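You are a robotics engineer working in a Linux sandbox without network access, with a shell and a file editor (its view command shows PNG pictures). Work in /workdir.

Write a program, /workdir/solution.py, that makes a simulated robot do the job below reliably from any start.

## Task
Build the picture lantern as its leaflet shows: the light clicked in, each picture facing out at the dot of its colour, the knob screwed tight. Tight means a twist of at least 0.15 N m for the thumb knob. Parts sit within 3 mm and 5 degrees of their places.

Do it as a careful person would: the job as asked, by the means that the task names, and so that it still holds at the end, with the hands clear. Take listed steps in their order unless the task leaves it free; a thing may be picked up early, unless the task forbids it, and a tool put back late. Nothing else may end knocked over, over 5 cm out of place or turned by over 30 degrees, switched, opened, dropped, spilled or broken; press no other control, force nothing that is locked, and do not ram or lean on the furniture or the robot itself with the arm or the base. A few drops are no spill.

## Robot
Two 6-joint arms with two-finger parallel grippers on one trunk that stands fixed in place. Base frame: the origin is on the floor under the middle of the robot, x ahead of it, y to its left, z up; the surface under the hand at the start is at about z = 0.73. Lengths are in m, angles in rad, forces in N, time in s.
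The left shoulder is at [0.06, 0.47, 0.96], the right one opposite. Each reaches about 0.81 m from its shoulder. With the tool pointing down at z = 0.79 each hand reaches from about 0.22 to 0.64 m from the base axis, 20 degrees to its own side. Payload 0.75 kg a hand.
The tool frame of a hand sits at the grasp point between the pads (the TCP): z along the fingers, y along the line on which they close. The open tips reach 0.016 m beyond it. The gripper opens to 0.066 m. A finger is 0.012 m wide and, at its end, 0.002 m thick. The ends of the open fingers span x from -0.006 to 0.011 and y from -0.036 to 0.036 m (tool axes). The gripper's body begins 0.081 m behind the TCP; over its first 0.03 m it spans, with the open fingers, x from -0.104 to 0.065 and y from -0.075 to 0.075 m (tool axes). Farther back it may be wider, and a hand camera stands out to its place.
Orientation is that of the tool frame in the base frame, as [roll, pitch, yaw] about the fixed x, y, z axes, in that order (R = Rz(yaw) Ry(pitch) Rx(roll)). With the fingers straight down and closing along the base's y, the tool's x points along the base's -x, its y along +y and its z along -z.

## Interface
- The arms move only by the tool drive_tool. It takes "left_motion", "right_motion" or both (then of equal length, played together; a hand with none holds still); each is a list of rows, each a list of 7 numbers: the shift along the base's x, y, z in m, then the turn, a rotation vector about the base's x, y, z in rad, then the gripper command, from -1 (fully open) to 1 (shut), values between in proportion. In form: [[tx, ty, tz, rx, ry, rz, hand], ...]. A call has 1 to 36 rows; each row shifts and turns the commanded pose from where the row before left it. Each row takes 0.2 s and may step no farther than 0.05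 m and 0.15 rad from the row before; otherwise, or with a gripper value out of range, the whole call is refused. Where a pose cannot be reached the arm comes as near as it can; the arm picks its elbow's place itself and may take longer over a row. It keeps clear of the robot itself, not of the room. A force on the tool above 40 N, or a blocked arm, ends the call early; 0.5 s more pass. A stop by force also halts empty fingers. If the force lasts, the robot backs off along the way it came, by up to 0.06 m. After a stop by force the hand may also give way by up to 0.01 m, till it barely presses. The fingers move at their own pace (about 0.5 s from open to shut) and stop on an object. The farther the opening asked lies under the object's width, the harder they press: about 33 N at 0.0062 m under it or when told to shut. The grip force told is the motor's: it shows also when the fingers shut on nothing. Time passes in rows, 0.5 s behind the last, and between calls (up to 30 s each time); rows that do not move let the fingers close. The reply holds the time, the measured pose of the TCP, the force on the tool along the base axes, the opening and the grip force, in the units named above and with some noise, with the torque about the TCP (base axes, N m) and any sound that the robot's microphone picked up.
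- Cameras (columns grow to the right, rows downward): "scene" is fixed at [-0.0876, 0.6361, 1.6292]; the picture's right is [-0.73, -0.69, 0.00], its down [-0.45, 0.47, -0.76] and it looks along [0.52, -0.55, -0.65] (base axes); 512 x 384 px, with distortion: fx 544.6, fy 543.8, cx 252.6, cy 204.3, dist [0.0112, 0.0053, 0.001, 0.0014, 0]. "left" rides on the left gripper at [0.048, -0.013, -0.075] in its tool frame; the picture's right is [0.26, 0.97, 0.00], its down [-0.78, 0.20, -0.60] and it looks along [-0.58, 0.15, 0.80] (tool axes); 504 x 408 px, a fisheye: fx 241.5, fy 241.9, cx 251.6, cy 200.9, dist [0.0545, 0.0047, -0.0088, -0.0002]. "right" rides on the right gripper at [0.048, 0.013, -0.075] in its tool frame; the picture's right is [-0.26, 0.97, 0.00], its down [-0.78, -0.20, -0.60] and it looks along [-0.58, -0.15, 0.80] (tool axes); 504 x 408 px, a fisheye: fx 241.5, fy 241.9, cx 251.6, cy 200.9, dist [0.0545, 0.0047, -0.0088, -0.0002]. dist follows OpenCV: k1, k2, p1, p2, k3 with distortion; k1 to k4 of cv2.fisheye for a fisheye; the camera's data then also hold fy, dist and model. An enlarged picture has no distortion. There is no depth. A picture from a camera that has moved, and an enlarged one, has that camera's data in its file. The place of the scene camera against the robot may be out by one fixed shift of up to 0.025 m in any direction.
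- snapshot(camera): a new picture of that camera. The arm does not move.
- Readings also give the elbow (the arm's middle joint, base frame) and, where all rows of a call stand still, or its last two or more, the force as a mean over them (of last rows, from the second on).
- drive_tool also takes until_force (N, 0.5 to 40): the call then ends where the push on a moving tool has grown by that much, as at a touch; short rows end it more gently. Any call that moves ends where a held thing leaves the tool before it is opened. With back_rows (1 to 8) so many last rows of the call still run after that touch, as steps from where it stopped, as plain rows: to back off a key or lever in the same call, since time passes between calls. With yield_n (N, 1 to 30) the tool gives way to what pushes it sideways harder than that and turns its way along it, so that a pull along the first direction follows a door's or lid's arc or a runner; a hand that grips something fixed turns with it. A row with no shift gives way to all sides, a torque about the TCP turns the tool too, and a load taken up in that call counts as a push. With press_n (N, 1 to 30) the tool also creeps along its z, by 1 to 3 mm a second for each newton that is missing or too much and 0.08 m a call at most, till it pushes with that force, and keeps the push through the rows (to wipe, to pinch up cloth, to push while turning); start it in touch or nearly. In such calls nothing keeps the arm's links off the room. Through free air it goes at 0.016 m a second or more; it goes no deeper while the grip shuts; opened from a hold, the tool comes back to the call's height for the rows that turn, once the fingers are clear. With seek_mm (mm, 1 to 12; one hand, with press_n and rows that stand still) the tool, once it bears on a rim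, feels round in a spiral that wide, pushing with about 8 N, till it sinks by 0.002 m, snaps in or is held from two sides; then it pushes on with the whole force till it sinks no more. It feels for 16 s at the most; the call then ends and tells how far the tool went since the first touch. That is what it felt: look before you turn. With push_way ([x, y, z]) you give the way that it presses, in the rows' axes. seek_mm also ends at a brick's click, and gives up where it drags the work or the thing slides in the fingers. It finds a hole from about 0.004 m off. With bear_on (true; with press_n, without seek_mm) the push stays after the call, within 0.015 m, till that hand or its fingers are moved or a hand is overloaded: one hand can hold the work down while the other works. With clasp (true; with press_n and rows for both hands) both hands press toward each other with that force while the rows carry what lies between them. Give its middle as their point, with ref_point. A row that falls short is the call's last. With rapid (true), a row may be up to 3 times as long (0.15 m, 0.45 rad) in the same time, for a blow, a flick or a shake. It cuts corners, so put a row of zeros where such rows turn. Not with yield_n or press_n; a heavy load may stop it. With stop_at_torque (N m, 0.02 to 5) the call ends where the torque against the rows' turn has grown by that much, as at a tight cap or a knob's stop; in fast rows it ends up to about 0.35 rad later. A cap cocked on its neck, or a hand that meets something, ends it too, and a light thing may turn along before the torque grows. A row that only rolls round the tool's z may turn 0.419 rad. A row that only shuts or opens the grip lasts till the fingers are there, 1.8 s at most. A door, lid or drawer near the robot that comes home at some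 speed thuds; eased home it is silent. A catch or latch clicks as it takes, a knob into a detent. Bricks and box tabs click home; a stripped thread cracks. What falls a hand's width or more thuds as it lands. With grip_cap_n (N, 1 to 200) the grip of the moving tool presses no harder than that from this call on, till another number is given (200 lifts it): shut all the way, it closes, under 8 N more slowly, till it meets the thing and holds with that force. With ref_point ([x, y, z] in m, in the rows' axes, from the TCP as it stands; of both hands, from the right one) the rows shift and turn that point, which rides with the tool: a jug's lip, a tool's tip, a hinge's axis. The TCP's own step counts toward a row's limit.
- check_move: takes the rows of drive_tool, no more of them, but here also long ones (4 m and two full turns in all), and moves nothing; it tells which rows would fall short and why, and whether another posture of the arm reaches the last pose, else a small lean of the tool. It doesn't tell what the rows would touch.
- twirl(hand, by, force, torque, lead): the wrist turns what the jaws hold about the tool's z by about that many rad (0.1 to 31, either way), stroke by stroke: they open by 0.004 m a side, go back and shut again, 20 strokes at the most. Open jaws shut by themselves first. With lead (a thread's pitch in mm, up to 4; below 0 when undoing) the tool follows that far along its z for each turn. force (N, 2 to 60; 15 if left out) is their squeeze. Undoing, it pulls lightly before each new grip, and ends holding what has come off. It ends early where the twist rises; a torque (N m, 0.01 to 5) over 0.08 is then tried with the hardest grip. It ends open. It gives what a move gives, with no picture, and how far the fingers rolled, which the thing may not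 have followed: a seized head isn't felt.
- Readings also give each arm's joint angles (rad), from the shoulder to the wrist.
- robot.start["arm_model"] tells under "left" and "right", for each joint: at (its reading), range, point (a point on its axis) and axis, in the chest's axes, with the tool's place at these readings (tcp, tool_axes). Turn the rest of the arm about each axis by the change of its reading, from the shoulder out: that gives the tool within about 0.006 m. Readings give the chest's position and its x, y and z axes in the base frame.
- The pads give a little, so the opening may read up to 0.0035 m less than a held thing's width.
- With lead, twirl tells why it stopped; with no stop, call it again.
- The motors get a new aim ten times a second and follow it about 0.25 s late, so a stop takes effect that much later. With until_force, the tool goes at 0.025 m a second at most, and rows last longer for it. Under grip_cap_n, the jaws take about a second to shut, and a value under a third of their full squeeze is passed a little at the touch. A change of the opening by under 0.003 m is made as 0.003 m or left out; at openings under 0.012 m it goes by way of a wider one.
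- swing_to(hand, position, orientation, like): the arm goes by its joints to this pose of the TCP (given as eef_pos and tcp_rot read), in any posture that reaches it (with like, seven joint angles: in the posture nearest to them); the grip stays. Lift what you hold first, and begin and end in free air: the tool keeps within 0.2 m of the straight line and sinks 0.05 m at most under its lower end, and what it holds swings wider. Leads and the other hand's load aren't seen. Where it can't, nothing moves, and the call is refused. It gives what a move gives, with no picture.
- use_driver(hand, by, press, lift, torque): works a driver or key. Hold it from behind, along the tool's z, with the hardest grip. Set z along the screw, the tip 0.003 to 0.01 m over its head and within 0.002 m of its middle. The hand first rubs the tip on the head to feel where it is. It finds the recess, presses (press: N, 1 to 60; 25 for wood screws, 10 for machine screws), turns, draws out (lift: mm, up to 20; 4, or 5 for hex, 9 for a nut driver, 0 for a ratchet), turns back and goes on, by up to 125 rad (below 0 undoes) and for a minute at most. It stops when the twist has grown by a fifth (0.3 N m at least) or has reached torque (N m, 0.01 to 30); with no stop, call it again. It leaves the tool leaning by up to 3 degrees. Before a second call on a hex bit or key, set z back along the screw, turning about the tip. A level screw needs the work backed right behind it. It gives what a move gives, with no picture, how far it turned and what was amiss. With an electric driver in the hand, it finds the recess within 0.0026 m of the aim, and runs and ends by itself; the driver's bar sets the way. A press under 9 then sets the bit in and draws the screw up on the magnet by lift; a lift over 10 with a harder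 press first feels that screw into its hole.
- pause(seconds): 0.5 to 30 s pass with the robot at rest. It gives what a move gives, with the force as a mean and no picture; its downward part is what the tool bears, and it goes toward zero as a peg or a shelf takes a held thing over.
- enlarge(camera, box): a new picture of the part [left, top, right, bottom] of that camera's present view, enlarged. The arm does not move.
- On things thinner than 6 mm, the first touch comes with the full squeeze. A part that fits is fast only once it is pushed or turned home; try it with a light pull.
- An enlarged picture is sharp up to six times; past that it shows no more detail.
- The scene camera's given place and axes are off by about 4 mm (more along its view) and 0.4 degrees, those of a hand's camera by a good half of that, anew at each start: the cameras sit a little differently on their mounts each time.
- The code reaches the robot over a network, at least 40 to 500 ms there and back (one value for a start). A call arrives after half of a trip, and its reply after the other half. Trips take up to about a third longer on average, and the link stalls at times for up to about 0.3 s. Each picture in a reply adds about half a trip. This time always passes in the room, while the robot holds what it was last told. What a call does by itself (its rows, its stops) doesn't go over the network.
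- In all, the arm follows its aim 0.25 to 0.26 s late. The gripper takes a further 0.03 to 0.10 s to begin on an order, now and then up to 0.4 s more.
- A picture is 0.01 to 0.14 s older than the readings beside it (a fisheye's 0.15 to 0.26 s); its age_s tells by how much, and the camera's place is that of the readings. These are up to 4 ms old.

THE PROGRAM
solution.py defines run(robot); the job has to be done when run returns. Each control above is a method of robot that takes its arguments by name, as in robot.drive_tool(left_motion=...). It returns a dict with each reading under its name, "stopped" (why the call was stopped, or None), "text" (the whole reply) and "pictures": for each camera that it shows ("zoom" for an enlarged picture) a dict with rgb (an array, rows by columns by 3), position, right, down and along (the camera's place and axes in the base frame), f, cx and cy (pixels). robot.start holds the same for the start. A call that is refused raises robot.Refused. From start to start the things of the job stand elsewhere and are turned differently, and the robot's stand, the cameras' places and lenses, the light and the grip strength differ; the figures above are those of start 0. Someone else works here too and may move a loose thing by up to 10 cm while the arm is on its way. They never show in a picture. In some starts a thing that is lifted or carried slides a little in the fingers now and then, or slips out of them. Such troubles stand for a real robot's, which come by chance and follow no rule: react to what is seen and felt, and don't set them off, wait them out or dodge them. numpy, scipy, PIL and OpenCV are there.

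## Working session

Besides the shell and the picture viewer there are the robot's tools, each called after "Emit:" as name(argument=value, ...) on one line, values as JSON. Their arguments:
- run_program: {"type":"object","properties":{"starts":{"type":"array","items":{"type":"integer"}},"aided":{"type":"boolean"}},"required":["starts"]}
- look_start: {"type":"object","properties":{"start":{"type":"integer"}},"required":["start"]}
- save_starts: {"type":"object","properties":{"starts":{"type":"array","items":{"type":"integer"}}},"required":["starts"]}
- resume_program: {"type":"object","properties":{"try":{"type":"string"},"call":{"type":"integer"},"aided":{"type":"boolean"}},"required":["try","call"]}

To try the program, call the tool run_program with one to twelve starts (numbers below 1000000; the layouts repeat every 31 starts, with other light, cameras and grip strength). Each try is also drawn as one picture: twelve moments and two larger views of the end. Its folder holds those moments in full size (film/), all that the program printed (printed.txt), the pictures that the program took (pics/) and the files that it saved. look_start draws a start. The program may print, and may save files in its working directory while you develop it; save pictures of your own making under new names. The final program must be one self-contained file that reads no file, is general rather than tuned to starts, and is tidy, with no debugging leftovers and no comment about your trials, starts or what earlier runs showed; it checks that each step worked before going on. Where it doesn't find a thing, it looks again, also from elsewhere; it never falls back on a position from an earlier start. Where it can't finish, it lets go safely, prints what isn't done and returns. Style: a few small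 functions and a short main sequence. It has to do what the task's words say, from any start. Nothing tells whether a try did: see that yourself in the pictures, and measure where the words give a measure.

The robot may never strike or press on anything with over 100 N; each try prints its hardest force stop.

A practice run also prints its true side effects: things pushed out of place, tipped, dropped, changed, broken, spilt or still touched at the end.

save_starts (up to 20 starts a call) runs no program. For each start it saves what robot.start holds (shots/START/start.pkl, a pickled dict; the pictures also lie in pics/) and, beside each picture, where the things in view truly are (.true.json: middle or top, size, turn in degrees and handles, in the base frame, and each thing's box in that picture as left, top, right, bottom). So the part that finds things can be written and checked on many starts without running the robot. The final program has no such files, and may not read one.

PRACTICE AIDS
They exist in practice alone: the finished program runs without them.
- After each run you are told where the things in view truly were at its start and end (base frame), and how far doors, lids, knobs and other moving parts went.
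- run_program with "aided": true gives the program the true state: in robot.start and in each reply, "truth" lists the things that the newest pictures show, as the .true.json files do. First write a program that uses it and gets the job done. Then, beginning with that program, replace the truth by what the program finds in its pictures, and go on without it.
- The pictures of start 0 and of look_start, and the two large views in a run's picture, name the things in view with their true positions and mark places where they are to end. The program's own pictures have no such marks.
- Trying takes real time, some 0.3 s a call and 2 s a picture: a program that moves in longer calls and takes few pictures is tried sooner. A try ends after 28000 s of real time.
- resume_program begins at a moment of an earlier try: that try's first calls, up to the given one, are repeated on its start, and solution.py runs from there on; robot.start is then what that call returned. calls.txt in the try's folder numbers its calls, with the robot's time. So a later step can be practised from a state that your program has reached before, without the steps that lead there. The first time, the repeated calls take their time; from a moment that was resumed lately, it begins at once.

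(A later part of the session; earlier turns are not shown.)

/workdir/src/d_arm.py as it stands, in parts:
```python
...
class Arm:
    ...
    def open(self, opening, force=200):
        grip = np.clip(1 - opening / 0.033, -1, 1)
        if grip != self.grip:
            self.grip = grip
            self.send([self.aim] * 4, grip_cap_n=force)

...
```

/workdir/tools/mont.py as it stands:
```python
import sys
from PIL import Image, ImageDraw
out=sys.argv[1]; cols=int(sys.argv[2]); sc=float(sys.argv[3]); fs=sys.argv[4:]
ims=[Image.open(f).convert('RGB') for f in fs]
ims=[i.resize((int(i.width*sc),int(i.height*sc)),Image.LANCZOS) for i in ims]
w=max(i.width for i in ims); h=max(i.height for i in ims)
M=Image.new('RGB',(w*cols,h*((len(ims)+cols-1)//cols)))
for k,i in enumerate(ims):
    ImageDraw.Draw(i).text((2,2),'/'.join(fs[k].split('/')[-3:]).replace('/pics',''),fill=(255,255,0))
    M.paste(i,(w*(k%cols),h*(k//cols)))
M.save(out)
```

Emit:
run_program(starts=[20,21,22,23,24,25,26,27,28,29,30])

```text
start 20: the program ran to its end; ended at 3150 s after 2142 calls; force stops 0; side effects: none; picture: runs/057_start20/film.png
truly, at the start (base frame, m): lantern base middle [0.588, 0.128, 0.743], turned -150.0 degrees; corner post middle [0.54, 0.475, 0.79], turned -90.0 degrees; corner post middle [0.54, 0.415, 0.79], turned -90.0 degrees; corner post middle [0.54, 0.355, 0.79], turned -90.0 degrees; corner post middle [0.54, 0.295, 0.79], turned -90.0 degrees; blue picture panel middle [0.683, 0.445, 0.779], turned -90.0 degrees; orange picture panel middle [0.61, 0.445, 0.779], turned -90.0 degrees; green picture panel middle [0.61, 0.325, 0.779], turned -90.0 degrees; purple picture panel middle [0.683, 0.325, 0.779], turned -90.0 degrees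; light globe middle [0.368, -0.133, 0.749], turned -94.0 degrees; ceiling plate middle [0.649, -0.083, 0.772], turned -172.0 degrees; lantern roof middle [0.697, -0.273, 0.764], turned 141.0 degrees; light module middle [0.54, -0.235, 0.752], turned 180.0 degrees; thumb knob middle [0.458, -0.076, 0.739], turned 110.0 degrees; lantern roof board middle [0.61, -0.145, 0.738], turned -90.0 degrees; lantern wall board middle [0.61, 0.385, 0.738], turned -90.0 degrees
truly, at the end (base frame, m): lantern base middle [0.299, 0.036, 0.743], turned -149.0 degrees; corner post middle [0.362, 0.02, 0.799], turned -149.0 degrees; corner post middle [0.283, -0.027, 0.799], turned -149.0 degrees; corner post middle [0.235, 0.052, 0.799], turned -148.0 degrees; orange picture panel middle [0.26, 0.012, 0.8], turned -59.0 degrees; green picture panel middle [0.322, -0.004, 0.8], turned 31.0 degrees; purple picture panel middle [0.338, 0.059, 0.8], turned 121.0 degrees; ceiling plate middle [0.299, 0.036, 0.871], turned -149.0 degrees; lantern roof middle [0.299, 0.036, 0.871], turned 119.0 degrees; thumb knob middle [0.299, 0.036, 0.897], turned 127.0 degrees; yellow t-shirt middle [0.484, -0.628, 0.768], its own corners (two of the hem, then the upper outer ends) [[0.468, -0.648, 0.735], [0.477, -0.597, 0.736], [0.448, -0.544, 0.735], [0.535, -0.674, 0.735]], the middle of its top edge [0.48, -0.602, 0.804], 18% lying open; press basket middle [0.48, -0.62, 0.757], turned -90.0 degrees; lantern wall board middle [0.585, 0.375, 0.738], turned -84.0 degrees
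trouble: can't find the light
trouble: can't find the light
trouble: can't find the light
trouble: can't find the light
trouble: stopped in row 3 (right hand): the held thing left the tool; the commanded pose is now the measured one
trouble: stopped in row 4 (right hand): the held thing left the tool; the commanded pose is now the measured one
trouble: stopped in row 25 (right hand): the held thing left the tool; the commanded pose is now the measured one
the lantern is built

start 21: the program ran to its end; ended at 2145 s after 1337 calls; force stops 0; side effects: none; picture: runs/057_start21/film.png
truly, at the start (base frame, m): lantern base middle [0.592, 0.136, 0.743], turned -114.0 degrees; corner post middle [0.49, 0.475, 0.79], turned -90.0 degrees; corner post middle [0.49, 0.415, 0.79], turned -90.0 degrees; corner post middle [0.49, 0.355, 0.79], turned -90.0 degrees; corner post middle [0.49, 0.295, 0.79], turned -90.0 degrees; blue picture panel middle [0.632, 0.445, 0.779], turned -90.0 degrees; orange picture panel middle [0.56, 0.445, 0.779], turned -90.0 degrees; green picture panel middle [0.56, 0.325, 0.779], turned -90.0 degrees; purple picture panel middle [0.632, 0.325, 0.779], turned -90.0 degrees; light globe middle [0.429, 0.07, 0.751], turned 26.0 degrees; ceiling plate middle [0.625, -0.067, 0.772], turned 56.0 degrees; lantern roof middle [0.6, -0.22, 0.764], turned -90.0 degrees; light module middle [0.549, -0.319, 0.747], turned -94.0 degrees; thumb knob middle [0.434, -0.156, 0.746], turned -60.0 degrees; lantern wall board middle [0.56, 0.385, 0.738], turned -90.0 degrees; lantern roof board middle [0.56, -0.145, 0.738], turned -90.0 degrees
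truly, at the end (base frame, m): lantern base middle [0.29, 0.027, 0.743], turned -112.0 degrees; corner post middle [0.35, 0.052, 0.799], turned -112.0 degrees; corner post middle [0.316, -0.033, 0.799], turned -112.0 degrees; corner post middle [0.23, 0.002, 0.799], turned 159.0 degrees; corner post middle [0.265, 0.087, 0.799], turned -111.0 degrees; blue picture panel middle [0.247, 0.045, 0.8], turned -112.0 degrees; orange picture panel middle [0.274, -0.016, 0.8], turned -22.0 degrees; green picture panel middle [0.333, 0.01, 0.8], turned 68.0 degrees; purple picture panel middle [0.308, 0.07, 0.8], turned 158.0 degrees; light globe middle [0.29, 0.027, 0.791], turned 115.0 degrees; ceiling plate middle [0.291, 0.026, 0.871], turned -22.0 degrees; lantern roof middle [0.291, 0.027, 0.871], turned -25.0 degrees; light module middle [0.29, 0.027, 0.761], turned -65.0 degrees; thumb knob middle [0.291, 0.026, 0.897], turned -42.0 degrees; yellow t-shirt middle [0.434, -0.628, 0.768], its own corners (two of the hem, then the upper outer ends) [[0.419, -0.648, 0.735], [0.427, -0.597, 0.736], [0.398, -0.544, 0.735], [0.485, -0.674, 0.735]], the middle of its top edge [0.43, -0.602, 0.804], 18% lying open; lantern wall board middle [0.54, 0.365, 0.738], turned -83.0 degrees
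the lantern is built

start 22: the program ran to its end; ended at 1904 s after 1232 calls; force stops 0; side effects: none; picture: runs/057_start22/film.png
truly, at the start (base frame, m): lantern base middle [0.589, 0.037, 0.743], turned -164.0 degrees; corner post middle [0.49, 0.375, 0.79], turned -90.0 degrees; corner post middle [0.49, 0.315, 0.79], turned -90.0 degrees; corner post middle [0.49, 0.255, 0.79], turned -90.0 degrees; corner post middle [0.49, 0.195, 0.79], turned -90.0 degrees; blue picture panel middle [0.633, 0.345, 0.779], turned -90.0 degrees; orange picture panel middle [0.56, 0.345, 0.779], turned -90.0 degrees; green picture panel middle [0.56, 0.225, 0.779], turned -90.0 degrees; purple picture panel middle [0.633, 0.225, 0.779], turned -90.0 degrees; light globe middle [0.428, -0.078, 0.751], turned 55.0 degrees; ceiling plate middle [0.6, -0.184, 0.772], turned -92.0 degrees; lantern roof middle [0.631, -0.422, 0.761], turned 133.0 degrees; light module middle [0.484, -0.345, 0.752], turned 178.0 degrees; thumb knob middle [0.477, -0.211, 0.756], turned 55.0 degrees; lantern wall board middle [0.56, 0.285, 0.738], turned -90.0 degrees
truly, at the end (base frame, m): lantern base middle [0.299, 0.033, 0.743], turned -162.0 degrees; corner post middle [0.356, 0.003, 0.799], turned -162.0 degrees; corner post middle [0.269, -0.024, 0.799], turned -162.0 degrees; corner post middle [0.241, 0.064, 0.799], turned -162.0 degrees; corner post middle [0.329, 0.091, 0.799], turned -162.0 degrees; blue picture panel middle [0.286, 0.078, 0.8], turned -163.0 degrees; orange picture panel middle [0.255, 0.02, 0.8], turned -73.0 degrees; green picture panel middle [0.312, -0.011, 0.8], turned 17.0 degrees; purple picture panel middle [0.343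, 0.046, 0.8], turned 107.0 degrees; light globe middle [0.299, 0.032, 0.791], turned 81.0 degrees; ceiling plate middle [0.299, 0.033, 0.871], turned 17.0 degrees; lantern roof middle [0.299, 0.033, 0.871], turned -72.0 degrees; light module middle [0.299, 0.033, 0.761], turned -144.0 degrees; thumb knob middle [0.299, 0.033, 0.897], turned -143.0 degrees; lantern wall board middle [0.543, 0.305, 0.738], turned -98.0 degrees; lantern roof board middle [0.558, -0.258, 0.738], turned -92.0 degrees
the lantern is built

start 23: the program ran to its end; ended at 1853 s after 1241 calls; force stops 0; side effects: none; picture: runs/057_start23/film.png
truly, at the start (base frame, m): lantern base middle [0.608, 0.15, 0.743], turned -96.0 degrees; corner post middle [0.49, 0.475, 0.79], turned -90.0 degrees; corner post middle [0.49, 0.415, 0.79], turned -90.0 degrees; corner post middle [0.49, 0.355, 0.79], turned -90.0 degrees; corner post middle [0.49, 0.295, 0.79], turned -90.0 degrees; blue picture panel middle [0.633, 0.445, 0.779], turned -90.0 degrees; orange picture panel middle [0.56, 0.445, 0.779], turned -90.0 degrees; green picture panel middle [0.56, 0.325, 0.779], turned -90.0 degrees; purple picture panel middle [0.633, 0.325, 0.779], turned -90.0 degrees; light globe middle [0.441, 0.083, 0.751], turned 7.0 degrees; ceiling plate middle [0.59, -0.063, 0.772], turned -90.0 degrees; lantern roof middle [0.643, -0.294, 0.762], turned 69.0 degrees; light module middle [0.444, -0.319, 0.747], turned -21.0 degrees; thumb knob middle [0.452, -0.088, 0.756], turned 146.0 degrees; lantern wall board middle [0.56, 0.385, 0.738], turned -90.0 degrees; lantern roof board middle [0.55, -0.137, 0.738], turned -90.0 degrees
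truly, at the end (base frame, m): lantern base middle [0.31, 0.033, 0.743], turned -92.0 degrees; corner post middle [0.358, 0.077, 0.799], turned 178.0 degrees; corner post middle [0.354, -0.015, 0.799], turned 178.0 degrees; corner post middle [0.262, -0.011, 0.799], turned 178.0 degrees; corner post middle [0.266, 0.081, 0.799], turned 178.0 degrees; blue picture panel middle [0.264, 0.034, 0.8], turned -93.0 degrees; orange picture panel middle [0.308, -0.013, 0.8], turned -3.0 degrees; green picture panel middle [0.356, 0.031, 0.8], turned 87.0 degrees; purple picture panel middle [0.313, 0.079, 0.8], turned 177.0 degrees; light globe middle [0.31, 0.033, 0.791], turned 76.0 degrees; ceiling plate middle [0.31, 0.033, 0.871], turned -3.0 degrees; lantern roof middle [0.31, 0.033, 0.871], turned 176.0 degrees; light module middle [0.31, 0.033, 0.761], turned -27.0 degrees; thumb knob middle [0.31, 0.033, 0.897], turned -47.0 degrees; yellow t-shirt middle [0.434, -0.628, 0.768], its own corners (two of the hem, then the upper outer ends) [[0.418, -0.648, 0.735], [0.427, -0.597, 0.736], [0.398, -0.544, 0.735], [0.485, -0.674, 0.735]], the middle of its top edge [0.43, -0.602, 0.804], 18% lying open; lantern wall board middle [0.54, 0.363, 0.738], turned -83.0 degrees
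the lantern is built

start 24: the program ran to its end; ended at 1961 s after 1349 calls; force stops 0; side effects: none; picture: runs/057_start24/film.png
truly, at the start (base frame, m): lantern base middle [0.498, 0.098, 0.743], turned 78.0 degrees; corner post middle [0.49, 0.425, 0.79], turned -90.0 degrees; corner post middle [0.49, 0.365, 0.79], turned -90.0 degrees; corner post middle [0.49, 0.305, 0.79], turned -90.0 degrees; corner post middle [0.49, 0.245, 0.79], turned -90.0 degrees; blue picture panel middle [0.633, 0.395, 0.779], turned -90.0 degrees; orange picture panel middle [0.56, 0.395, 0.779], turned -90.0 degrees; green picture panel middle [0.56, 0.275, 0.779], turned -90.0 degrees; purple picture panel middle [0.633, 0.275, 0.779], turned -90.0 degrees; light globe middle [0.424, -0.158, 0.751], turned -5.0 degrees; ceiling plate middle [0.629, -0.126, 0.772], turned 86.0 degrees; lantern roof middle [0.613, -0.3, 0.764], turned -145.0 degrees; light module middle [0.49, -0.285, 0.752], turned 180.0 degrees; thumb knob middle [0.481, -0.136, 0.756], turned -66.0 degrees; lantern roof board middle [0.56, -0.195, 0.738], turned -90.0 degrees; lantern wall board middle [0.56, 0.335, 0.738], turned -90.0 degrees
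truly, at the end (base frame, m): lantern base middle [0.298, 0.026, 0.743], turned 81.0 degrees; corner post middle [0.336, -0.027, 0.799], turned 171.0 degrees; corner post middle [0.245, -0.011, 0.799], turned 171.0 degrees; corner post middle [0.261, 0.079, 0.799], turned 171.0 degrees; blue picture panel middle [0.344, 0.018, 0.8], turned 80.0 degrees; orange picture panel middle [0.306, 0.071, 0.8], turned 170.0 degrees; green picture panel middle [0.253, 0.034, 0.8], turned -100.0 degrees; purple picture panel middle [0.29, -0.019, 0.8], turned -10.0 degrees; light globe middle [0.298, 0.026, 0.791], turned 18.0 degrees; ceiling plate middle [0.299, 0.026, 0.871], turned 171.0 degrees; lantern roof middle [0.299, 0.027, 0.871], turned -101.0 degrees; light module middle [0.298, 0.026, 0.76], turned -141.0 degrees; thumb knob middle [0.299, 0.026, 0.897], turned -51.0 degrees; lantern wall board middle [0.538, 0.338, 0.738], turned -89.0 degrees; yellow t-shirt middle [0.434, -0.678, 0.768], its own corners (two of the hem, then the upper outer ends) [[0.418, -0.698, 0.735], [0.427, -0.647, 0.736], [0.398, -0.594, 0.735], [0.485, -0.724, 0.735]], the middle of its top edge [0.43, -0.652, 0.804], 18% lying open; press basket middle [0.43, -0.67, 0.757], turned -90.0 degrees
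trouble: the base isn't where it was
trouble: the globe doesn't sit right
the lantern is built

start 25: the program ran to its end; ended at 2057 s after 1303 calls; force stops 0; side effects: none; picture: runs/057_start25/film.png
truly, at the start (base frame, m): lantern base middle [0.514, 0.014, 0.743], turned -163.0 degrees; corner post middle [0.49, 0.375, 0.79], turned -90.0 degrees; corner post middle [0.49, 0.315, 0.79], turned -90.0 degrees; corner post middle [0.49, 0.255, 0.79], turned -90.0 degrees; corner post middle [0.49, 0.195, 0.79], turned -90.0 degrees; blue picture panel middle [0.633, 0.345, 0.779], turned -90.0 degrees; orange picture panel middle [0.56, 0.345, 0.779], turned -90.0 degrees; green picture panel middle [0.56, 0.225, 0.779], turned -90.0 degrees; purple picture panel middle [0.633, 0.225, 0.779], turned -90.0 degrees; light globe middle [0.428, -0.224, 0.751], turned 16.0 degrees; ceiling plate middle [0.6, -0.17, 0.772], turned -90.0 degrees; lantern roof middle [0.605, -0.416, 0.76], turned 168.0 degrees; light module middle [0.49, -0.335, 0.752], turned 180.0 degrees; thumb knob middle [0.414, -0.124, 0.739], turned 61.0 degrees; lantern wall board middle [0.56, 0.285, 0.738], turned -90.0 degrees; lantern roof board middle [0.56, -0.245, 0.738], turned -90.0 degrees
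truly, at the end (base frame, m): lantern base middle [0.294, 0.029, 0.743], turned -162.0 degrees; corner post middle [0.352, -0.001, 0.799], turned -162.0 degrees; corner post middle [0.264, -0.029, 0.799], turned -163.0 degrees; corner post middle [0.236, 0.059, 0.799], turned -162.0 degrees; corner post middle [0.324, 0.087, 0.799], turned -162.0 degrees; blue picture panel middle [0.28, 0.073, 0.8], turned -163.0 degrees; orange picture panel middle [0.25, 0.016, 0.8], turned -73.0 degrees; green picture panel middle [0.307, -0.015, 0.8], turned 17.0 degrees; purple picture panel middle [0.338, 0.043, 0.8], turned 107.0 degrees; light globe middle [0.294, 0.029, 0.791], turned 43.0 degrees; ceiling plate middle [0.294, 0.029, 0.871], turned 18.0 degrees; lantern roof middle [0.294, 0.029, 0.871], turned -74.0 degrees; light module middle [0.294, 0.029, 0.76], turned -133.0 degrees; thumb knob middle [0.294, 0.029, 0.897], turned -65.0 degrees; lantern wall board middle [0.548, 0.307, 0.738], turned -96.0 degrees; lantern roof board middle [0.56, -0.245, 0.738], turned -90.0 degrees
the lantern is built

start 26: the program ran to its end; ended at 2404 s after 1346 calls; force stops 0; side effects: none; picture: runs/057_start26/film.png
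truly, at the start (base frame, m): lantern base middle [0.563, 0.131, 0.743], turned 69.0 degrees; corner post middle [0.49, 0.475, 0.79], turned -90.0 degrees; corner post middle [0.49, 0.415, 0.79], turned -90.0 degrees; corner post middle [0.49, 0.355, 0.79], turned -90.0 degrees; corner post middle [0.49, 0.295, 0.79], turned -90.0 degrees; blue picture panel middle [0.633, 0.445, 0.779], turned -90.0 degrees; orange picture panel middle [0.56, 0.445, 0.779], turned -90.0 degrees; green picture panel middle [0.56, 0.325, 0.779], turned -90.0 degrees; purple picture panel middle [0.633, 0.325, 0.779], turned -90.0 degrees; light globe middle [0.415, 0.118, 0.751], turned 16.0 degrees; ceiling plate middle [0.599, -0.074, 0.772], turned -93.0 degrees; lantern roof middle [0.622, -0.253, 0.764], turned -68.0 degrees; light module middle [0.478, -0.31, 0.747], turned -84.0 degrees; thumb knob middle [0.481, -0.088, 0.756], turned -71.0 degrees; lantern roof board middle [0.539, -0.129, 0.738], turned -91.0 degrees; lantern wall board middle [0.56, 0.385, 0.738], turned -90.0 degrees
truly, at the end (base frame, m): lantern base middle [0.295, 0.028, 0.743], turned 69.0 degrees; corner post middle [0.354, 0.054, 0.799], turned -111.0 degrees; corner post middle [0.321, -0.032, 0.799], turned -111.0 degrees; corner post middle [0.235, 0.001, 0.799], turned 160.0 degrees; corner post middle [0.268, 0.087, 0.799], turned -111.0 degrees; blue picture panel middle [0.337, 0.011, 0.8], turned 68.0 degrees; orange picture panel middle [0.312, 0.07, 0.8], turned 158.0 degrees; green picture panel middle [0.252, 0.044, 0.8], turned -111.0 degrees; purple picture panel middle [0.279, -0.015, 0.8], turned -21.0 degrees; light globe middle [0.295, 0.027, 0.791], turned -17.0 degrees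; ceiling plate middle [0.294, 0.028, 0.871], turned -22.0 degrees; lantern roof middle [0.294, 0.028, 0.871], turned -19.0 degrees; light module middle [0.295, 0.028, 0.76], turned -40.0 degrees; thumb knob middle [0.294, 0.028, 0.897], turned -50.0 degrees; yellow t-shirt middle [0.434, -0.628, 0.768], its own corners (two of the hem, then the upper outer ends) [[0.418, -0.648, 0.735], [0.427, -0.597, 0.736], [0.398, -0.544, 0.735], [0.485, -0.674, 0.735]], the middle of its top edge [0.43, -0.602, 0.804], 18% lying open; lantern wall board middle [0.544, 0.361, 0.738], turned -83.0 degrees
trouble: the globe isn't where it was
the lantern is built

start 27: the program ran to its end; ended at 1981 s after 1296 calls; force stops 0; side effects: none; picture: runs/057_start27/film.png
truly, at the start (base frame, m): lantern base middle [0.566, 0.027, 0.743], turned -123.0 degrees; corner post middle [0.54, 0.375, 0.79], turned -90.0 degrees; corner post middle [0.54, 0.315, 0.79], turned -90.0 degrees; corner post middle [0.54, 0.255, 0.79], turned -90.0 degrees; corner post middle [0.54, 0.195, 0.79], turned -90.0 degrees; blue picture panel middle [0.682, 0.345, 0.779], turned -90.0 degrees; orange picture panel middle [0.61, 0.345, 0.779], turned -90.0 degrees; green picture panel middle [0.61, 0.225, 0.779], turned -90.0 degrees; purple picture panel middle [0.682, 0.225, 0.779], turned -90.0 degrees; light globe middle [0.355, -0.23, 0.749], turned 81.0 degrees; ceiling plate middle [0.628, -0.176, 0.772], turned -88.0 degrees; lantern roof middle [0.67, -0.347, 0.764], turned -62.0 degrees; light module middle [0.525, -0.345, 0.752], turned -178.0 degrees; thumb knob middle [0.532, -0.254, 0.756], turned 85.0 degrees
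truly, at the end (base frame, m): lantern base middle [0.297, 0.032, 0.743], turned -122.0 degrees; corner post middle [0.361, 0.046, 0.799], turned -122.0 degrees; corner post middle [0.311, -0.032, 0.799], turned -122.0 degrees; corner post middle [0.234, 0.018, 0.799], turned -122.0 degrees; corner post middle [0.283, 0.095, 0.799], turned -122.0 degrees; blue picture panel middle [0.259, 0.057, 0.8], turned -123.0 degrees; orange picture panel middle [0.273, -0.007, 0.8], turned -33.0 degrees; green picture panel middle [0.336, 0.006, 0.8], turned 57.0 degrees; purple picture panel middle [0.322, 0.07, 0.8], turned 147.0 degrees; light globe middle [0.297, 0.031, 0.791], turned 37.0 degrees; ceiling plate middle [0.297, 0.032, 0.871], turned -33.0 degrees; lantern roof middle [0.297, 0.031, 0.871], turned -35.0 degrees; light module middle [0.297, 0.032, 0.761], turned -131.0 degrees; thumb knob middle [0.297, 0.032, 0.897], turned -106.0 degrees; lantern wall board middle [0.588, 0.302, 0.738], turned -91.0 degrees; lantern roof board middle [0.593, -0.254, 0.738], turned -87.0 degrees
the lantern is built

start 28: the program ran to its end; ended at 2364 s after 1257 calls; force stops 0; side effects: none; picture: runs/057_start28/film.png
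truly, at the start (base frame, m): lantern base middle [0.547, 0.128, 0.743], turned -152.0 degrees; corner post middle [0.487, 0.469, 0.79], turned -92.0 degrees; corner post middle [0.485, 0.409, 0.79], turned -92.0 degrees; corner post middle [0.483, 0.349, 0.79], turned -92.0 degrees; corner post middle [0.482, 0.289, 0.79], turned -92.0 degrees; blue picture panel middle [0.628, 0.435, 0.779], turned -92.0 degrees; orange picture panel middle [0.556, 0.437, 0.779], turned -92.0 degrees; green picture panel middle [0.553, 0.317, 0.779], turned -92.0 degrees; purple picture panel middle [0.625, 0.315, 0.779], turned -92.0 degrees; light globe middle [0.467, -0.123, 0.768], turned -53.0 degrees; ceiling plate middle [0.614, -0.068, 0.772], turned 71.0 degrees; lantern roof middle [0.682, -0.279, 0.762], turned -20.0 degrees; light module middle [0.499, -0.319, 0.747], turned 158.0 degrees; thumb knob middle [0.426, -0.054, 0.739], turned -83.0 degrees; lantern roof board middle [0.56, -0.145, 0.738], turned -90.0 degrees; lantern wall board middle [0.554, 0.377, 0.738], turned -92.0 degrees
truly, at the end (base frame, m): lantern base middle [0.3, 0.036, 0.743], turned -149.0 degrees; corner post middle [0.363, 0.021, 0.799], turned -149.0 degrees; corner post middle [0.284, -0.027, 0.799], turned -148.0 degrees; corner post middle [0.237, 0.052, 0.799], turned -148.0 degrees; corner post middle [0.315, 0.1, 0.799], turned -148.0 degrees; blue picture panel middle [0.276, 0.076, 0.8], turned -149.0 degrees; orange picture panel middle [0.26, 0.013, 0.8], turned -59.0 degrees; green picture panel middle [0.324, -0.003, 0.8], turned 31.0 degrees; purple picture panel middle [0.339, 0.06, 0.8], turned 121.0 degrees; light globe middle [0.3, 0.035, 0.791], turned -27.0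 degrees; ceiling plate middle [0.3, 0.036, 0.871], turned 120.0 degrees; lantern roof middle [0.3, 0.037, 0.871], turned 31.0 degrees; thumb knob middle [0.3, 0.036, 0.897], turned 50.0 degrees; yellow t-shirt middle [0.434, -0.628, 0.768], its own corners (two of the hem, then the upper outer ends) [[0.418, -0.648, 0.735], [0.427, -0.597, 0.736], [0.398, -0.544, 0.735], [0.485, -0.674, 0.735]], the middle of its top edge [0.43, -0.602, 0.804], 18% lying open; lantern wall board middle [0.53, 0.363, 0.738], turned -84.0 degrees; press basket middle [0.43, -0.62, 0.757], turned -90.0 degrees
the lantern is built

start 29: the program ran to its end; ended at 2119 s after 1266 calls; force stops 0; side effects: none; picture: runs/057_start29/film.png
truly, at the start (base frame, m): lantern base middle [0.581, 0.043, 0.743], turned -92.0 degrees; corner post middle [0.49, 0.425, 0.79], turned -90.0 degrees; corner post middle [0.49, 0.365, 0.79], turned -90.0 degrees; corner post middle [0.49, 0.305, 0.79], turned -90.0 degrees; corner post middle [0.49, 0.245, 0.79], turned -90.0 degrees; blue picture panel middle [0.633, 0.395, 0.779], turned -90.0 degrees; orange picture panel middle [0.56, 0.395, 0.779], turned -90.0 degrees; green picture panel middle [0.56, 0.275, 0.779], turned -90.0 degrees; purple picture panel middle [0.633, 0.275, 0.779], turned -90.0 degrees; light globe middle [0.319, -0.185, 0.749], turned -80.0 degrees; ceiling plate middle [0.594, -0.14, 0.772], turned -162.0 degrees; lantern roof middle [0.661, -0.329, 0.764], turned -20.0 degrees; light module middle [0.491, -0.294, 0.752], turned -178.0 degrees; thumb knob middle [0.427, -0.108, 0.739], turned 115.0 degrees; lantern wall board middle [0.56, 0.335, 0.738], turned -90.0 degrees; lantern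 roof board middle [0.557, -0.201, 0.738], turned -88.0 degrees
truly, at the end (base frame, m): lantern base middle [0.289, 0.025, 0.743], turned -91.0 degrees; corner post middle [0.334, -0.022, 0.799], turned 179.0 degrees; corner post middle [0.242, -0.02, 0.799], turned 180.0 degrees; corner post middle [0.244, 0.072, 0.799], turned 179.0 degrees; corner post middle [0.336, 0.069, 0.799], turned 179.0 degrees; blue picture panel middle [0.242, 0.025, 0.8], turned -91.0 degrees; orange picture panel middle [0.288, -0.022, 0.8], turned -1.0 degrees; green picture panel middle [0.335, 0.024, 0.8], turned 89.0 degrees; purple picture panel middle [0.29, 0.071, 0.8], turned 178.0 degrees; light globe middle [0.289, 0.025, 0.791], turned 93.0 degrees; ceiling plate middle [0.289, 0.025, 0.871], turned -91.0 degrees; lantern roof middle [0.289, 0.025, 0.871], turned 85.0 degrees; light module middle [0.289, 0.025, 0.761], turned -148.0 degrees; thumb knob middle [0.289, 0.025, 0.897], turned 164.0 degrees; lantern wall board middle [0.536, 0.338, 0.738], turned -88.0 degrees; yellow t-shirt middle [0.434, -0.678, 0.768], its own corners (two of the hem, then the upper outer ends) [[0.418, -0.698, 0.735], [0.427, -0.647, 0.736], [0.398, -0.594, 0.735], [0.485, -0.724, 0.735]], the middle of its top edge [0.43, -0.652, 0.804], 18% lying open
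trouble: the roof doesn't go in
the lantern is built

start 30: the program ran to its end; ended at 2091 s after 1417 calls; force stops 0; side effects: none; picture: runs/057_start30/film.png
truly, at the start (base frame, m): lantern base middle [0.578, 0.013, 0.743], turned 78.0 degrees; corner post middle [0.49, 0.375, 0.79], turned -90.0 degrees; corner post middle [0.49, 0.315, 0.79], turned -90.0 degrees; corner post middle [0.49, 0.255, 0.79], turned -90.0 degrees; corner post middle [0.49, 0.195, 0.79], turned -90.0 degrees; blue picture panel middle [0.633, 0.345, 0.779], turned -90.0 degrees; orange picture panel middle [0.56, 0.345, 0.779], turned -90.0 degrees; green picture panel middle [0.56, 0.225, 0.779], turned -90.0 degrees; purple picture panel middle [0.633, 0.225, 0.779], turned -90.0 degrees; light globe middle [0.441, 0.074, 0.751], turned 47.0 degrees; ceiling plate middle [0.59, -0.183, 0.772], turned -90.0 degrees; lantern roof middle [0.641, -0.392, 0.764], turned -54.0 degrees; light module middle [0.481, -0.348, 0.752], turned -180.0 degrees; thumb knob middle [0.448, -0.14, 0.756], turned -41.0 degrees; lantern roof board middle [0.551, -0.258, 0.738], turned -90.0 degrees
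truly, at the end (base frame, m): lantern base middle [0.294, 0.026, 0.743], turned 79.0 degrees; corner post middle [0.348, 0.062, 0.799], turned -101.0 degrees; corner post middle [0.33, -0.028, 0.799], turned 169.0 degrees; corner post middle [0.239, -0.009, 0.799], turned 169.0 degrees; corner post middle [0.258, 0.081, 0.799], turned 169.0 degrees; blue picture panel middle [0.339, 0.017, 0.8], turned 78.0 degrees; orange picture panel middle [0.304, 0.071, 0.8], turned 168.0 degrees; green picture panel middle [0.249, 0.035, 0.8], turned -102.0 degrees; purple picture panel middle [0.284, -0.018, 0.8], turned -12.0 degrees; light globe middle [0.293, 0.026, 0.791], turned 40.0 degrees; ceiling plate middle [0.294, 0.027, 0.871], turned -12.0 degrees; lantern roof middle [0.294, 0.026, 0.871], turned -15.0 degrees; light module middle [0.294, 0.026, 0.761], turned -134.0 degrees; thumb knob middle [0.294, 0.027, 0.897], turned -14.0 degrees; lantern wall board middle [0.546, 0.304, 0.738], turned -96.0 degrees; lantern roof board middle [0.551, -0.258, 0.738], turned -90.0 degrees
trouble: the globe isn't where it was
trouble: stopped in row 6 (right hand): the held thing left the tool; the commanded pose is now the measured one
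the lantern is built
```

View /workdir/runs/057_start20/film.png

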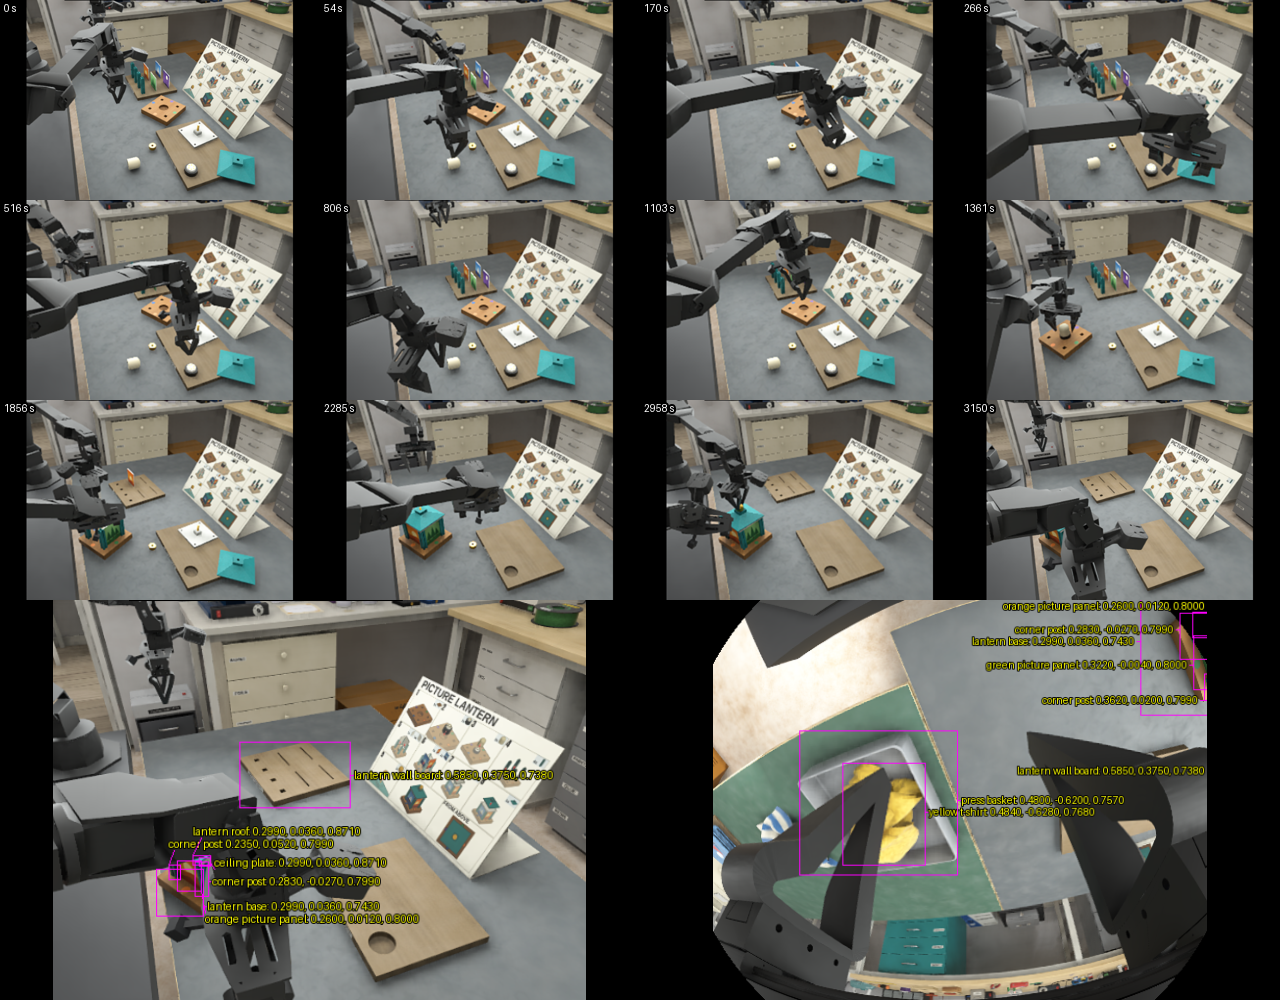

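```bash
cd /workdir; ls runs/057_start20 runs/057_start20/film; ls runs/057_start20/pics | wc -l; tail -5 runs/057_start20/calls.txt; cat runs/057_start20/printed.txt | cut -c1-150; md5sum solution.py
```

```text
runs/057_start20:
calls.txt
film
film.png
pics
printed.txt
solution.py

runs/057_start20/film:
00_0s.png
01_54s.png
02_170s.png
03_266s.png
04_516s.png
05_806s.png
06_1103s.png
07_1361s.png
08_1856s.png
09_2285s.png
10_2958s.png
11_3150s.png
1634
2138 3140.0 s enlarge
2139 3144.1 s drive_tool
2140 3145.4 s drive_tool
2141 3148.8 s drive_tool
2142 3150.2 s drive_tool
trouble: can't find the light
trouble: can't find the light
trouble: can't find the light
trouble: can't find the light
trouble: stopped in row 3 (right hand): the held thing left the tool; the commanded pose is now the measured one
trouble: stopped in row 4 (right hand): the held thing left the tool; the commanded pose is now the measured one
trouble: stopped in row 25 (right hand): the held thing left the tool; the commanded pose is now the measured one
the lantern is built
869cb9602e902ab6f3e3f690676e389d  solution.py
```

```bash
cd /workdir; python3 - <<'EOF'
import glob,re,os
for s in (20,24,28):
    P=sorted(glob.glob(f'runs/057_start{s}/pics/*.png'),key=lambda p:int(os.path.basename(p).split('_')[0]))
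    print(s,len(P),[os.path.basename(p) for p in P[-4:]])
EOF
awk '$4!="drive_tool" && (($2>1290&&$2<1385)||($2>1840&&$2<2120))' runs/057_start20/calls.txt | awk '{printf "%s(%d) ",$1,$2}'
```

```text
20 817 ['2200_zoom.png', '2201_zoom.png', '2211_zoom.png', '2212_zoom.png']
24 347 ['1405_zoom.png', '1406_zoom.png', '1408_zoom.png', '1409_zoom.png']
28 330 ['1316_zoom.png', '1317_zoom.png', '1319_zoom.png', '1320_zoom.png']
909(1294) 912(1301) 915(1311) 918(1318) 922(1328) 924(1330) 933(1339) 935(1341) 938(1346) 939(1347) 940(1347) 942(1348) 943(1349) 953(1358) 954(1358) 958(1363) 959(1363) 963(1371) 965(1373) 1312(1842) 1315(1849) 1316(1849) 1317(1850) 1319(1853) 1320(1853) 1332(1865) 1333(1865) 1340(1874) 1341(1874) 1353(1886) 1354(1886) 1358(1894) 1359(1895) 1362(1902) 1364(1904) 1376(1926) 1379(1932) 1382(1942) 1385(1947) 1389(1956) 1391(1958) 1398(1966) 1400(1969) 1403(1976) 1404(1977) 1405(1977) 1407(1979) 1408(1979) 1425(1996) 1426(1997) 1434(2006) 1435(2006) 1445(2016) 1446(2016) 1450(2022) 1451(2023) 1454(2030) 1457(2036) 1461(2045) 1465(2049) 1474(2059) 1478(2065) 1481(2071) 1482(2071) 1483(2071) 1485(2074) 1486(2074) 1495(2083) 1496(2084) 1500(2090) 1501(2090) 1505(2100) 1508(2106) 1512(2117) 
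```

```bash
cd /workdir; grep -E "spot .* light" runs/055_start100/log.txt | cut -c1-150 | head -30; cat src/c_view.py | sed -n 60,191p; grep -n -A12 '"light"' src/b_shape2.py | head -40
```

```text
74 177s spot [74] light q0.75 at [435.2  13.9 774.7] tilt 176.3 yaw 179.7; 0.74 1.0 True
75 177s spot [75] light q0.63 at [ 345.7 -563.1  748.3] tilt 89.4 yaw -63.2; 0.881 0.694 True
76 177s spot [76] light q0.64 at [440.   49.2 723.3] tilt 2.9 yaw -0.2; 0.731 0.988 True
87 195s spot [87] light q0.30 at [ 247.5 -459.7  761.3] tilt 90.5 yaw -111.7; 0.911 0.592 True
88 195s spot [88] light q0.45 at [152.4 202.1 748.5] tilt 97.9 yaw 179.8; 0.453 1.0 True
89 195s spot [89] light q0.34 at [ 446.2 -295.6  776.3] tilt 90.4 yaw -86.6; 0.996 0.197 True
97 206s spot [97] light q0.81 at [421.1 -85.2 755.8] tilt 89.0 yaw 49.0; 0.613 1.0 True
98 206s spot [98] light q0.11 at [374.7 526.6 752.4] tilt 90.0 yaw 132.5; 0.995 0.643 True
99 206s spot [99] light q0.87 at [439.4   0.7 733.1] tilt 172.7 yaw 179.6; 0.994 0.0 True
106 216s spot [106] light q0.30 at [ 440.  -271.6  739.8] tilt 87.7 yaw -168.1; 0.995 0.086 True
107 216s spot [107] light q0.46 at [470.6 322.2 754.3] tilt 91.2 yaw 17.5; 0.87 0.065 True
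108 216s spot [108] light q0.20 at [ 426.1 -339.9  788.2] tilt 90.5 yaw 35.5; 0.524 0.0 True
112 224s spot [112] light q0.77 at [434.    4.8 781.1] tilt 177.4 yaw -179.9; 0.704 0.991 True
113 224s spot [113] light q0.64 at [ 344.8 -584.4  749.8] tilt 89.2 yaw 112.5; 0.793 1.0 True
114 224s spot [114] light q0.76 at [437.4  29.9 758.8] tilt 176.2 yaw 179.8; 0.687 0.992 True
118 231s spot [118] light q0.24 at [ 245.9 -418.   753.5] tilt 91.7 yaw 88.8; 0.995 0.514 True
119 231s spot [119] light q0.52 at [152.2 199.3 745.3] tilt 97.6 yaw 179.8; 0.443 1.0 True
120 231s spot [120] light q0.35 at [ 449.6 -235.5  782.1] tilt 178.9 yaw -179.8; 0.989 0.369 True
124 240s spot [124] light q0.60 at [154.  477.  738.3] tilt 93.8 yaw 179.8; 0.627 1.0 True
125 240s spot [125] light q0.06 at [ 168.2 -150.7  744.6] tilt 90.8 yaw -179.9; 0.716 1.0 True
126 240s spot [126] light q0.31 at [444.7 464.1 779.1] tilt 178.3 yaw -179.1; 0.995 0.388 True
130 247s spot [130] light q0.24 at [227.5 -65.8 753.5] tilt 90.0 yaw 118.0; 0.802 0.993 True
131 247s spot [131] light q0.34 at [ 507.4 -334.   741.4] tilt 90.5 yaw -146.8; 0.994 0.134 True
132 247s spot [132] light q0.22 at [ 244.8 -599.4  746.5] tilt 176.5 yaw -179.5; 0.994 0.0 True
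136 255s spot [136] light q0.04 at [ 278.5 -160.   740.3] tilt 90.3 yaw -92.3; 0.995 0.319 True
137 255s spot [137] light q0.05 at [266.8 -86.2 739.3] tilt 89.8 yaw -42.4; 0.996 0.0 True
138 255s spot [138] light q0.34 at [ 523.7 -337.3  755.9] tilt 92.7 yaw -132.8; 0.995 0.387 True
142 262s spot [142] light q0.24 at [ 446.5 -484.8  754.1] tilt 92.0 yaw -87.3; 0.805 1.0 True
143 262s spot [143] light q0.41 at [ 579.  -328.   769.5] tilt 87.1 yaw 122.9; 0.901 0.0 True
144 262s spot [144] light q0.48 at [524.4  44.8 772.1] tilt 175.1 yaw -179.7; 0.995 0.146 True
        a, b = unit(self.project(points + 1e-4 * directions) - pixels).T
        field = cv2.remap(self.fields[shrink], ((pixels[None] + shifts) * shrink).astype(np.float32), None, cv2.INTER_LINEAR)
        return (field * np.c_[b * b - a * a, -2 * a * b]).sum(2)


def find_edges(view, points, directions, reach):
    """Across each model edge: its normal and the places and strengths of the three clearest steps."""
    pixels = view.project(points)
    along = unit(view.project(points + 0.2 * MM * directions) - pixels)
    across = along[:, ::-1] * [1, -1]
    steps = np.arange(-reach - 1.5, reach + 2, 0.5)
    line = pixels[:, None] + steps[None, :, None] * across[:, None]
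    profile = np.sqrt(sum(view.sample(line + k * along[:, None]) for k in (-2, -1, 0, 1, 2)) / 5 + 8)
    slope = norm(profile[:, 2:] - profile[:, :-2], axis=2)
    left, middle, right = slope[:, :-2], slope[:, 1:-1], slope[:, 2:]
    peaks = np.where((middle > left) & (middle >= right), middle, 0)
    places = steps[2:-2] + 0.25 * (right - left) / np.maximum(2 * middle - left - right, 1e-6)
    best = np.argsort(-peaks, axis=1)[:, :3]
    places = np.take_along_axis(places, best, 1) + (pixels * across).sum(1, keepdims=True)
    return across, places, np.take_along_axis(peaks, best, 1)


def outline(view, thing, others):
    """The thing's edge points that show in the view, with their directions, in its own frame."""
    points, directions = thing.shape.seen(carry(inv(thing.pose), view.pose[:3, 3]))
    shown = view.shows(carry(thing.pose, points), [other for other in others if other is not thing])
    return points[shown], directions[shown]


def edge_terms(view, world, edges, scale):
    """Per model point: the pixels to its edge, their change per metre and a weight."""
    across, places, strengths = edges
    pixels = view.project(world)
    gaps = places - (pixels * across).sum(1, keepdims=True)
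    weights = strengths / (strengths + 0.3) / (1 + (gaps / scale) ** 2)
    pick = np.arange(len(gaps)), weights.argmax(1)
    slopes = ((view.project(world + 1e-5 * np.eye(3)[:, None]) - pixels) * across).sum(2).T / 1e-5
    return gaps[pick], slopes, weights[pick] / max(scale, 1.0) / 2


def quality(views, thing, others=(), fineness=1800, enough=0.3):
    """The share of the thing's edges that the pictures bear out."""
    hits = [0.0] * 5
    for view in views:
        points, directions = outline(view, thing, others)
        if len(points):
            shrink = round(np.clip(fineness / view.scale(thing.middle), 0.2, 1), 1)
            hits += view.agreement(carry(thing.pose, points), directions @ thing.pose[:3, :3].T, shrink)[0].tolist()
    return np.clip(np.array(hits) / enough, -1, 1).mean()


def merit(views, thing, others):
    """What ranks rival fits: how well, and by how many edges, they are borne out."""
    evidence = sum(len(outline(view, thing, others)[0]) for view in views)
    return (thing.quality + quality(views, thing, others, 4000, 0.7)) * evidence ** 0.25


def exposure(view, thing, others=()):
    """The share of the thing's outline that isn't hidden or out of the picture."""
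    return len(outline(view, thing, others)[0]) / (1 + len(thing.shape.seen(carry(inv(thing.pose), view.pose[:3, 3]))[0]))


def fit(views, things, doubts, reaches=(12, 6, 3, 2), others=()):
    """Move the bodies named in doubts (things or cameras) till the things' edges lie on those in the pictures."""
    bodies, spreads = list(doubts), np.concatenate([np.repeat(d, 6 // len(d)) for d in doubts.values()])
    moved = np.zeros((len(bodies), 6))
    for reach in reaches:
        found = []
        for view, thing in itertools.product(views, things):
            points, directions = outline(view, thing, others)
            if len(points) > 5:
                edges = find_edges(view, carry(thing.pose, points), directions @ thing.pose[:3, :3].T, reach)
                found.append((view, thing, points, edges))
        for scale in reach * np.array([1, 0.7, 0.5, 0.4]):
            A, b = [np.diag(1 / spreads)], [-moved.ravel() / spreads]
            for view, thing, points, edges in found:
                world = carry(thing.pose, points)
                gaps, slopes, weights = edge_terms(view, world, edges, scale)
                signs = [(body is thing or body is thing.carrier) - (body is view) for body in bodies]
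                rows = [sign * np.c_[slopes, np.cross(world - body.pose[:3, 3], slopes)] for sign, body in zip(signs, bodies)]
                A.append(np.hstack(rows) * weights[:, None])
                b.append(gaps * weights)
            A, b = np.concatenate(A), np.concatenate(b)
            steps = np.linalg.solve(A.T @ A, A.T @ b).reshape(-1, 6)
            moved += steps
            for body, step in zip(bodies, steps):
                body.pose = nudged(body.pose, step)
    for thing in things:
        thing.quality = quality(views, thing, others)


def search(view, shape, guesses, span, keep, others=(), level=False):
    """The best places for the shape, shifting each guess across the line of sight, or else level."""
    middle, found = carry(guesses[0], shape.middle), []
    step = max(min(span / 12, shape.radius / 12), 1.5 / view.scale(middle))
    shrink = 1.5 / (step * view.scale(middle))
    axes = np.linalg.svd([Z if level else middle - view.pose[:3, 3]])[2][1:]
    grid = np.array(list(itertools.product(np.arange(-span, span + step / 2, step), repeat=2))) @ axes
    for T in guesses:
        points, directions = outline(view, Thing("guess", T, shape=shape), others)
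        if len(points) < 10:
            continue
        stride = len(points) // 200 + 1
        points, directions = carry(T, points[::stride]), directions[::stride] @ T[:3, :3].T
        scores = view.agreement(points, directions, shrink, view.project(points + grid[:, None]) - view.project(points)).mean(1)
        for _ in range(2):
            best = scores.argmax()
            found.append((scores[best], pose(grid[best]) @ T))
            scores[norm(grid - grid[best], axis=1) < 3 * step] = -1
    return [T for _, T in sorted(found, key=lambda f: -f[0])[:keep]], 1 / shrink


def locate(views, thing, guesses, span, doubt=(0.02, 0.1), others=(), keep=4, level=False):
    """Trial copies of the thing, fitted from the most promising places near the guesses."""
    others = [other for other in others if other is not thing]
    places, coarse = search(views[0], thing.shape, guesses, span, keep, others, level)
    trials = [Thing(thing.kind, T, shape=thing.shape) for T in places]
    for trial in trials:
        fit(views, [trial], {trial: doubt}, (int(2 * coarse) + 5, 6, 3, 2), others)
    return sorted(trials, key=lambda trial: -merit(views, trial, others))


def triangulate(views, trial, others):
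    """Bring a thing that fits the first view to where the sights from all views cross, and fit it with cameras that may be a little off."""
    A, b = 0.01 * np.eye(3), np.zeros(3)
    for view in views:
        for found in locate([view], trial, [trial.pose], 0.02, (0.02, 0.02), others, 2)[:1]:
            sight = unit(found.middle - view.pose[:3, 3])
            across = np.eye(3) - np.outer(sight, sight)
            A, b = A + across, b + across @ (found.middle - trial.middle)
    trial.pose = pose(np.linalg.solve(A, b)) @ trial.pose
    fit(views, [trial], {trial: (0.02, 0.2), **dict.fromkeys(views, (0.002, 0.003))}, (16, 10, 6, 3, 2), others)
68:    "light": lathe((22, 0), (22, 24)).add(lathe((16, 24), (16, 31), (14.5, 33), crease=60 * DEG)),
69-    "globe": lathe((19.5, 0), (19.5, 32.5), (16, 40), (7, 43), crease=60 * DEG).mark(circle(16.6, 0), -Z),
70-    "knob": lathe((13.8, 0), (13.8, 13), (10.6, 17), (5.5, 19), crease=60 * DEG).mark(circle(4, 0, sides=12), -Z),
71-    "panel": Shape().solid(square((1.5, 40.5), 0), square((1.5, 40.5), 88)),
72-    "rack": Shape(5).solid(square((110, 125), 0), square((110, 125), 17)),
73-    "tray": Shape(5, margin=-4).solid(square((110, 145), 0), square((110, 145), 17)),
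74-    "body": add_body(Shape(7, margin=1.0)),
75-}
76-
77-
78-class Thing:
79-    """A shape with a pose, either in the room or on whatever carries it."""
80-
```

```bash
cd /workdir; python3 - <<'EOF'
import glob,os,cv2,numpy as np
def P(s): return sorted(glob.glob(f'runs/057_start{s}/pics/*.png'),key=lambda p:int(os.path.basename(p).split('_')[0]))
p=P(20); print([os.path.basename(x) for x in p[:75] if 'zoom' not in x])
calls=[l.split() for l in open('runs/057_start20/calls.txt')]
pc=[(int(c[0]),float(c[1])) for c in calls if c[3] in('enlarge','snapshot')]
p=[x for x in p if not os.path.basename(x).startswith('000')]
print(len(p),len(pc))
m={c:x for (c,t),x in zip(pc,p)}
print([m[c] for c in (922,924,964 if 964 in m else 963,965,1362,1364,1450,1451) if c in m])
import shutil; os.makedirs('tmp/k',exist_ok=True)
for i,c in enumerate((924,965,1362,1364,1450,1451)): shutil.copy(m[c],f'tmp/k/c{c}.png')
EOF
python3 tools/mont.py tmp/m.png 3 0.8 tmp/k/c924.png tmp/k/c965.png tmp/k/c1362.png tmp/k/c1364.png tmp/k/c1450.png tmp/k/c1451.png; sed -n 1,58p src/c_view.py
```

```text
['000_scene.png', '000_left.png', '000_right.png', '015_left.png', '016_left.png', '092_right.png', '105_right.png', '109_right.png', '118_right.png', '121_left.png', '128_left.png', '135_right.png', '141_right.png', '148_left.png', '154_right.png', '161_right.png']
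814 814
['runs/057_start20/pics/979_zoom.png', 'runs/057_start20/pics/981_zoom.png', 'runs/057_start20/pics/1021_zoom.png', 'runs/057_start20/pics/1023_zoom.png', 'runs/057_start20/pics/1426_zoom.png', 'runs/057_start20/pics/1428_zoom.png', 'runs/057_start20/pics/1515_zoom.png', 'runs/057_start20/pics/1516_zoom.png']

# ---------------------------------------------------------------- pictures and shape fitting

class View:
    """A picture with its camera's pose and lens."""

    def __init__(self, picture):
        self.rgb = np.asarray(picture["rgb"], np.float32)
        axes = np.c_[picture["right"], picture["down"], picture["along"]]
        self.pose = pose(picture["position"], Rotation.from_matrix(axes).as_matrix())
        self.focal = np.array([picture["f"], picture.get("fy", picture["f"])])
        self.centre = np.array([picture["cx"], picture["cy"]])
        self.dist = np.array(picture.get("dist", np.zeros(4)))
        self.fisheye = picture.get("model") == "fisheye"
        self.size = np.array(self.rgb.shape[1::-1])
        self.smooth, self.blockers, self.fields = cv2.GaussianBlur(self.rgb, (0, 0), 0.7), [], {}

    def project(self, points):
        local = (points - self.pose[:3, 3]) @ self.pose[:3, :3]
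        flat, k = local[..., :2], self.dist
        if self.fisheye:
            radius = norm(flat, axis=-1, keepdims=True) + 1e-12
            angle = np.arctan2(radius, local[..., 2:]).clip(0, 1.5)
            flat = flat / radius * angle * np.polyval([*k[::-1], 1], angle ** 2)
        else:
            flat = flat / np.maximum(local[..., 2:], 1e-3)
            flat = flat * np.polyval([k[1], k[0], 1], (flat ** 2).sum(-1, keepdims=True).clip(0, 2))
        return flat * self.focal + self.centre

    def scale(self, point):
        """Pixels per metre at this point."""
        return norm(self.project(point + 1e-4 * np.eye(3)) - self.project(point)) / 1e-4 / np.sqrt(2)

    def shows(self, points, others=()):
        """Which points are in the picture and not hidden by the fingers or other things."""
        eye, shown = self.pose[:3, 3], self.inside(self.project(points))
        sight = unit(points - eye)
        for other in (*self.blockers, *others):
            near = shown & (norm(np.cross(sight, other.middle - eye), axis=1) < other.shape.radius)
            if near.any():
                shown[near] = ~other.hides(eye, points[near])
        return shown

    def inside(self, pixels, border=3):
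        return ((pixels > border) & (pixels < self.size - 1 - border)).all(-1)

    def sample(self, pixels, image=None):
        image = self.smooth if image is None else image
        return cv2.remap(image, pixels.astype(np.float32), None, cv2.INTER_LINEAR, borderMode=cv2.BORDER_REPLICATE)

    def agreement(self, points, directions, shrink, shifts=0):
        """How clearly the shrunk picture has edges of these directions at these points."""
        if shrink not in self.fields:
            image = np.sqrt(cv2.GaussianBlur(self.rgb, (0, 0), 0.5 / shrink) + 8)
            image = cv2.warpAffine(image, np.eye(2, 3) * shrink, tuple((self.size * shrink).astype(int).tolist()))
            gx, gy = cv2.Sobel(image, -1, 1, 0) / 8, cv2.Sobel(image, -1, 0, 1) / 8
            xx, yy, xy = (gx * gx).sum(2), (gy * gy).sum(2), (gx * gy).sum(2)
            self.fields[shrink] = cv2.GaussianBlur(np.dstack([xx - yy, 2 * xy]) / (xx + yy + 0.06)[..., None], (0, 0), 0.8)
```

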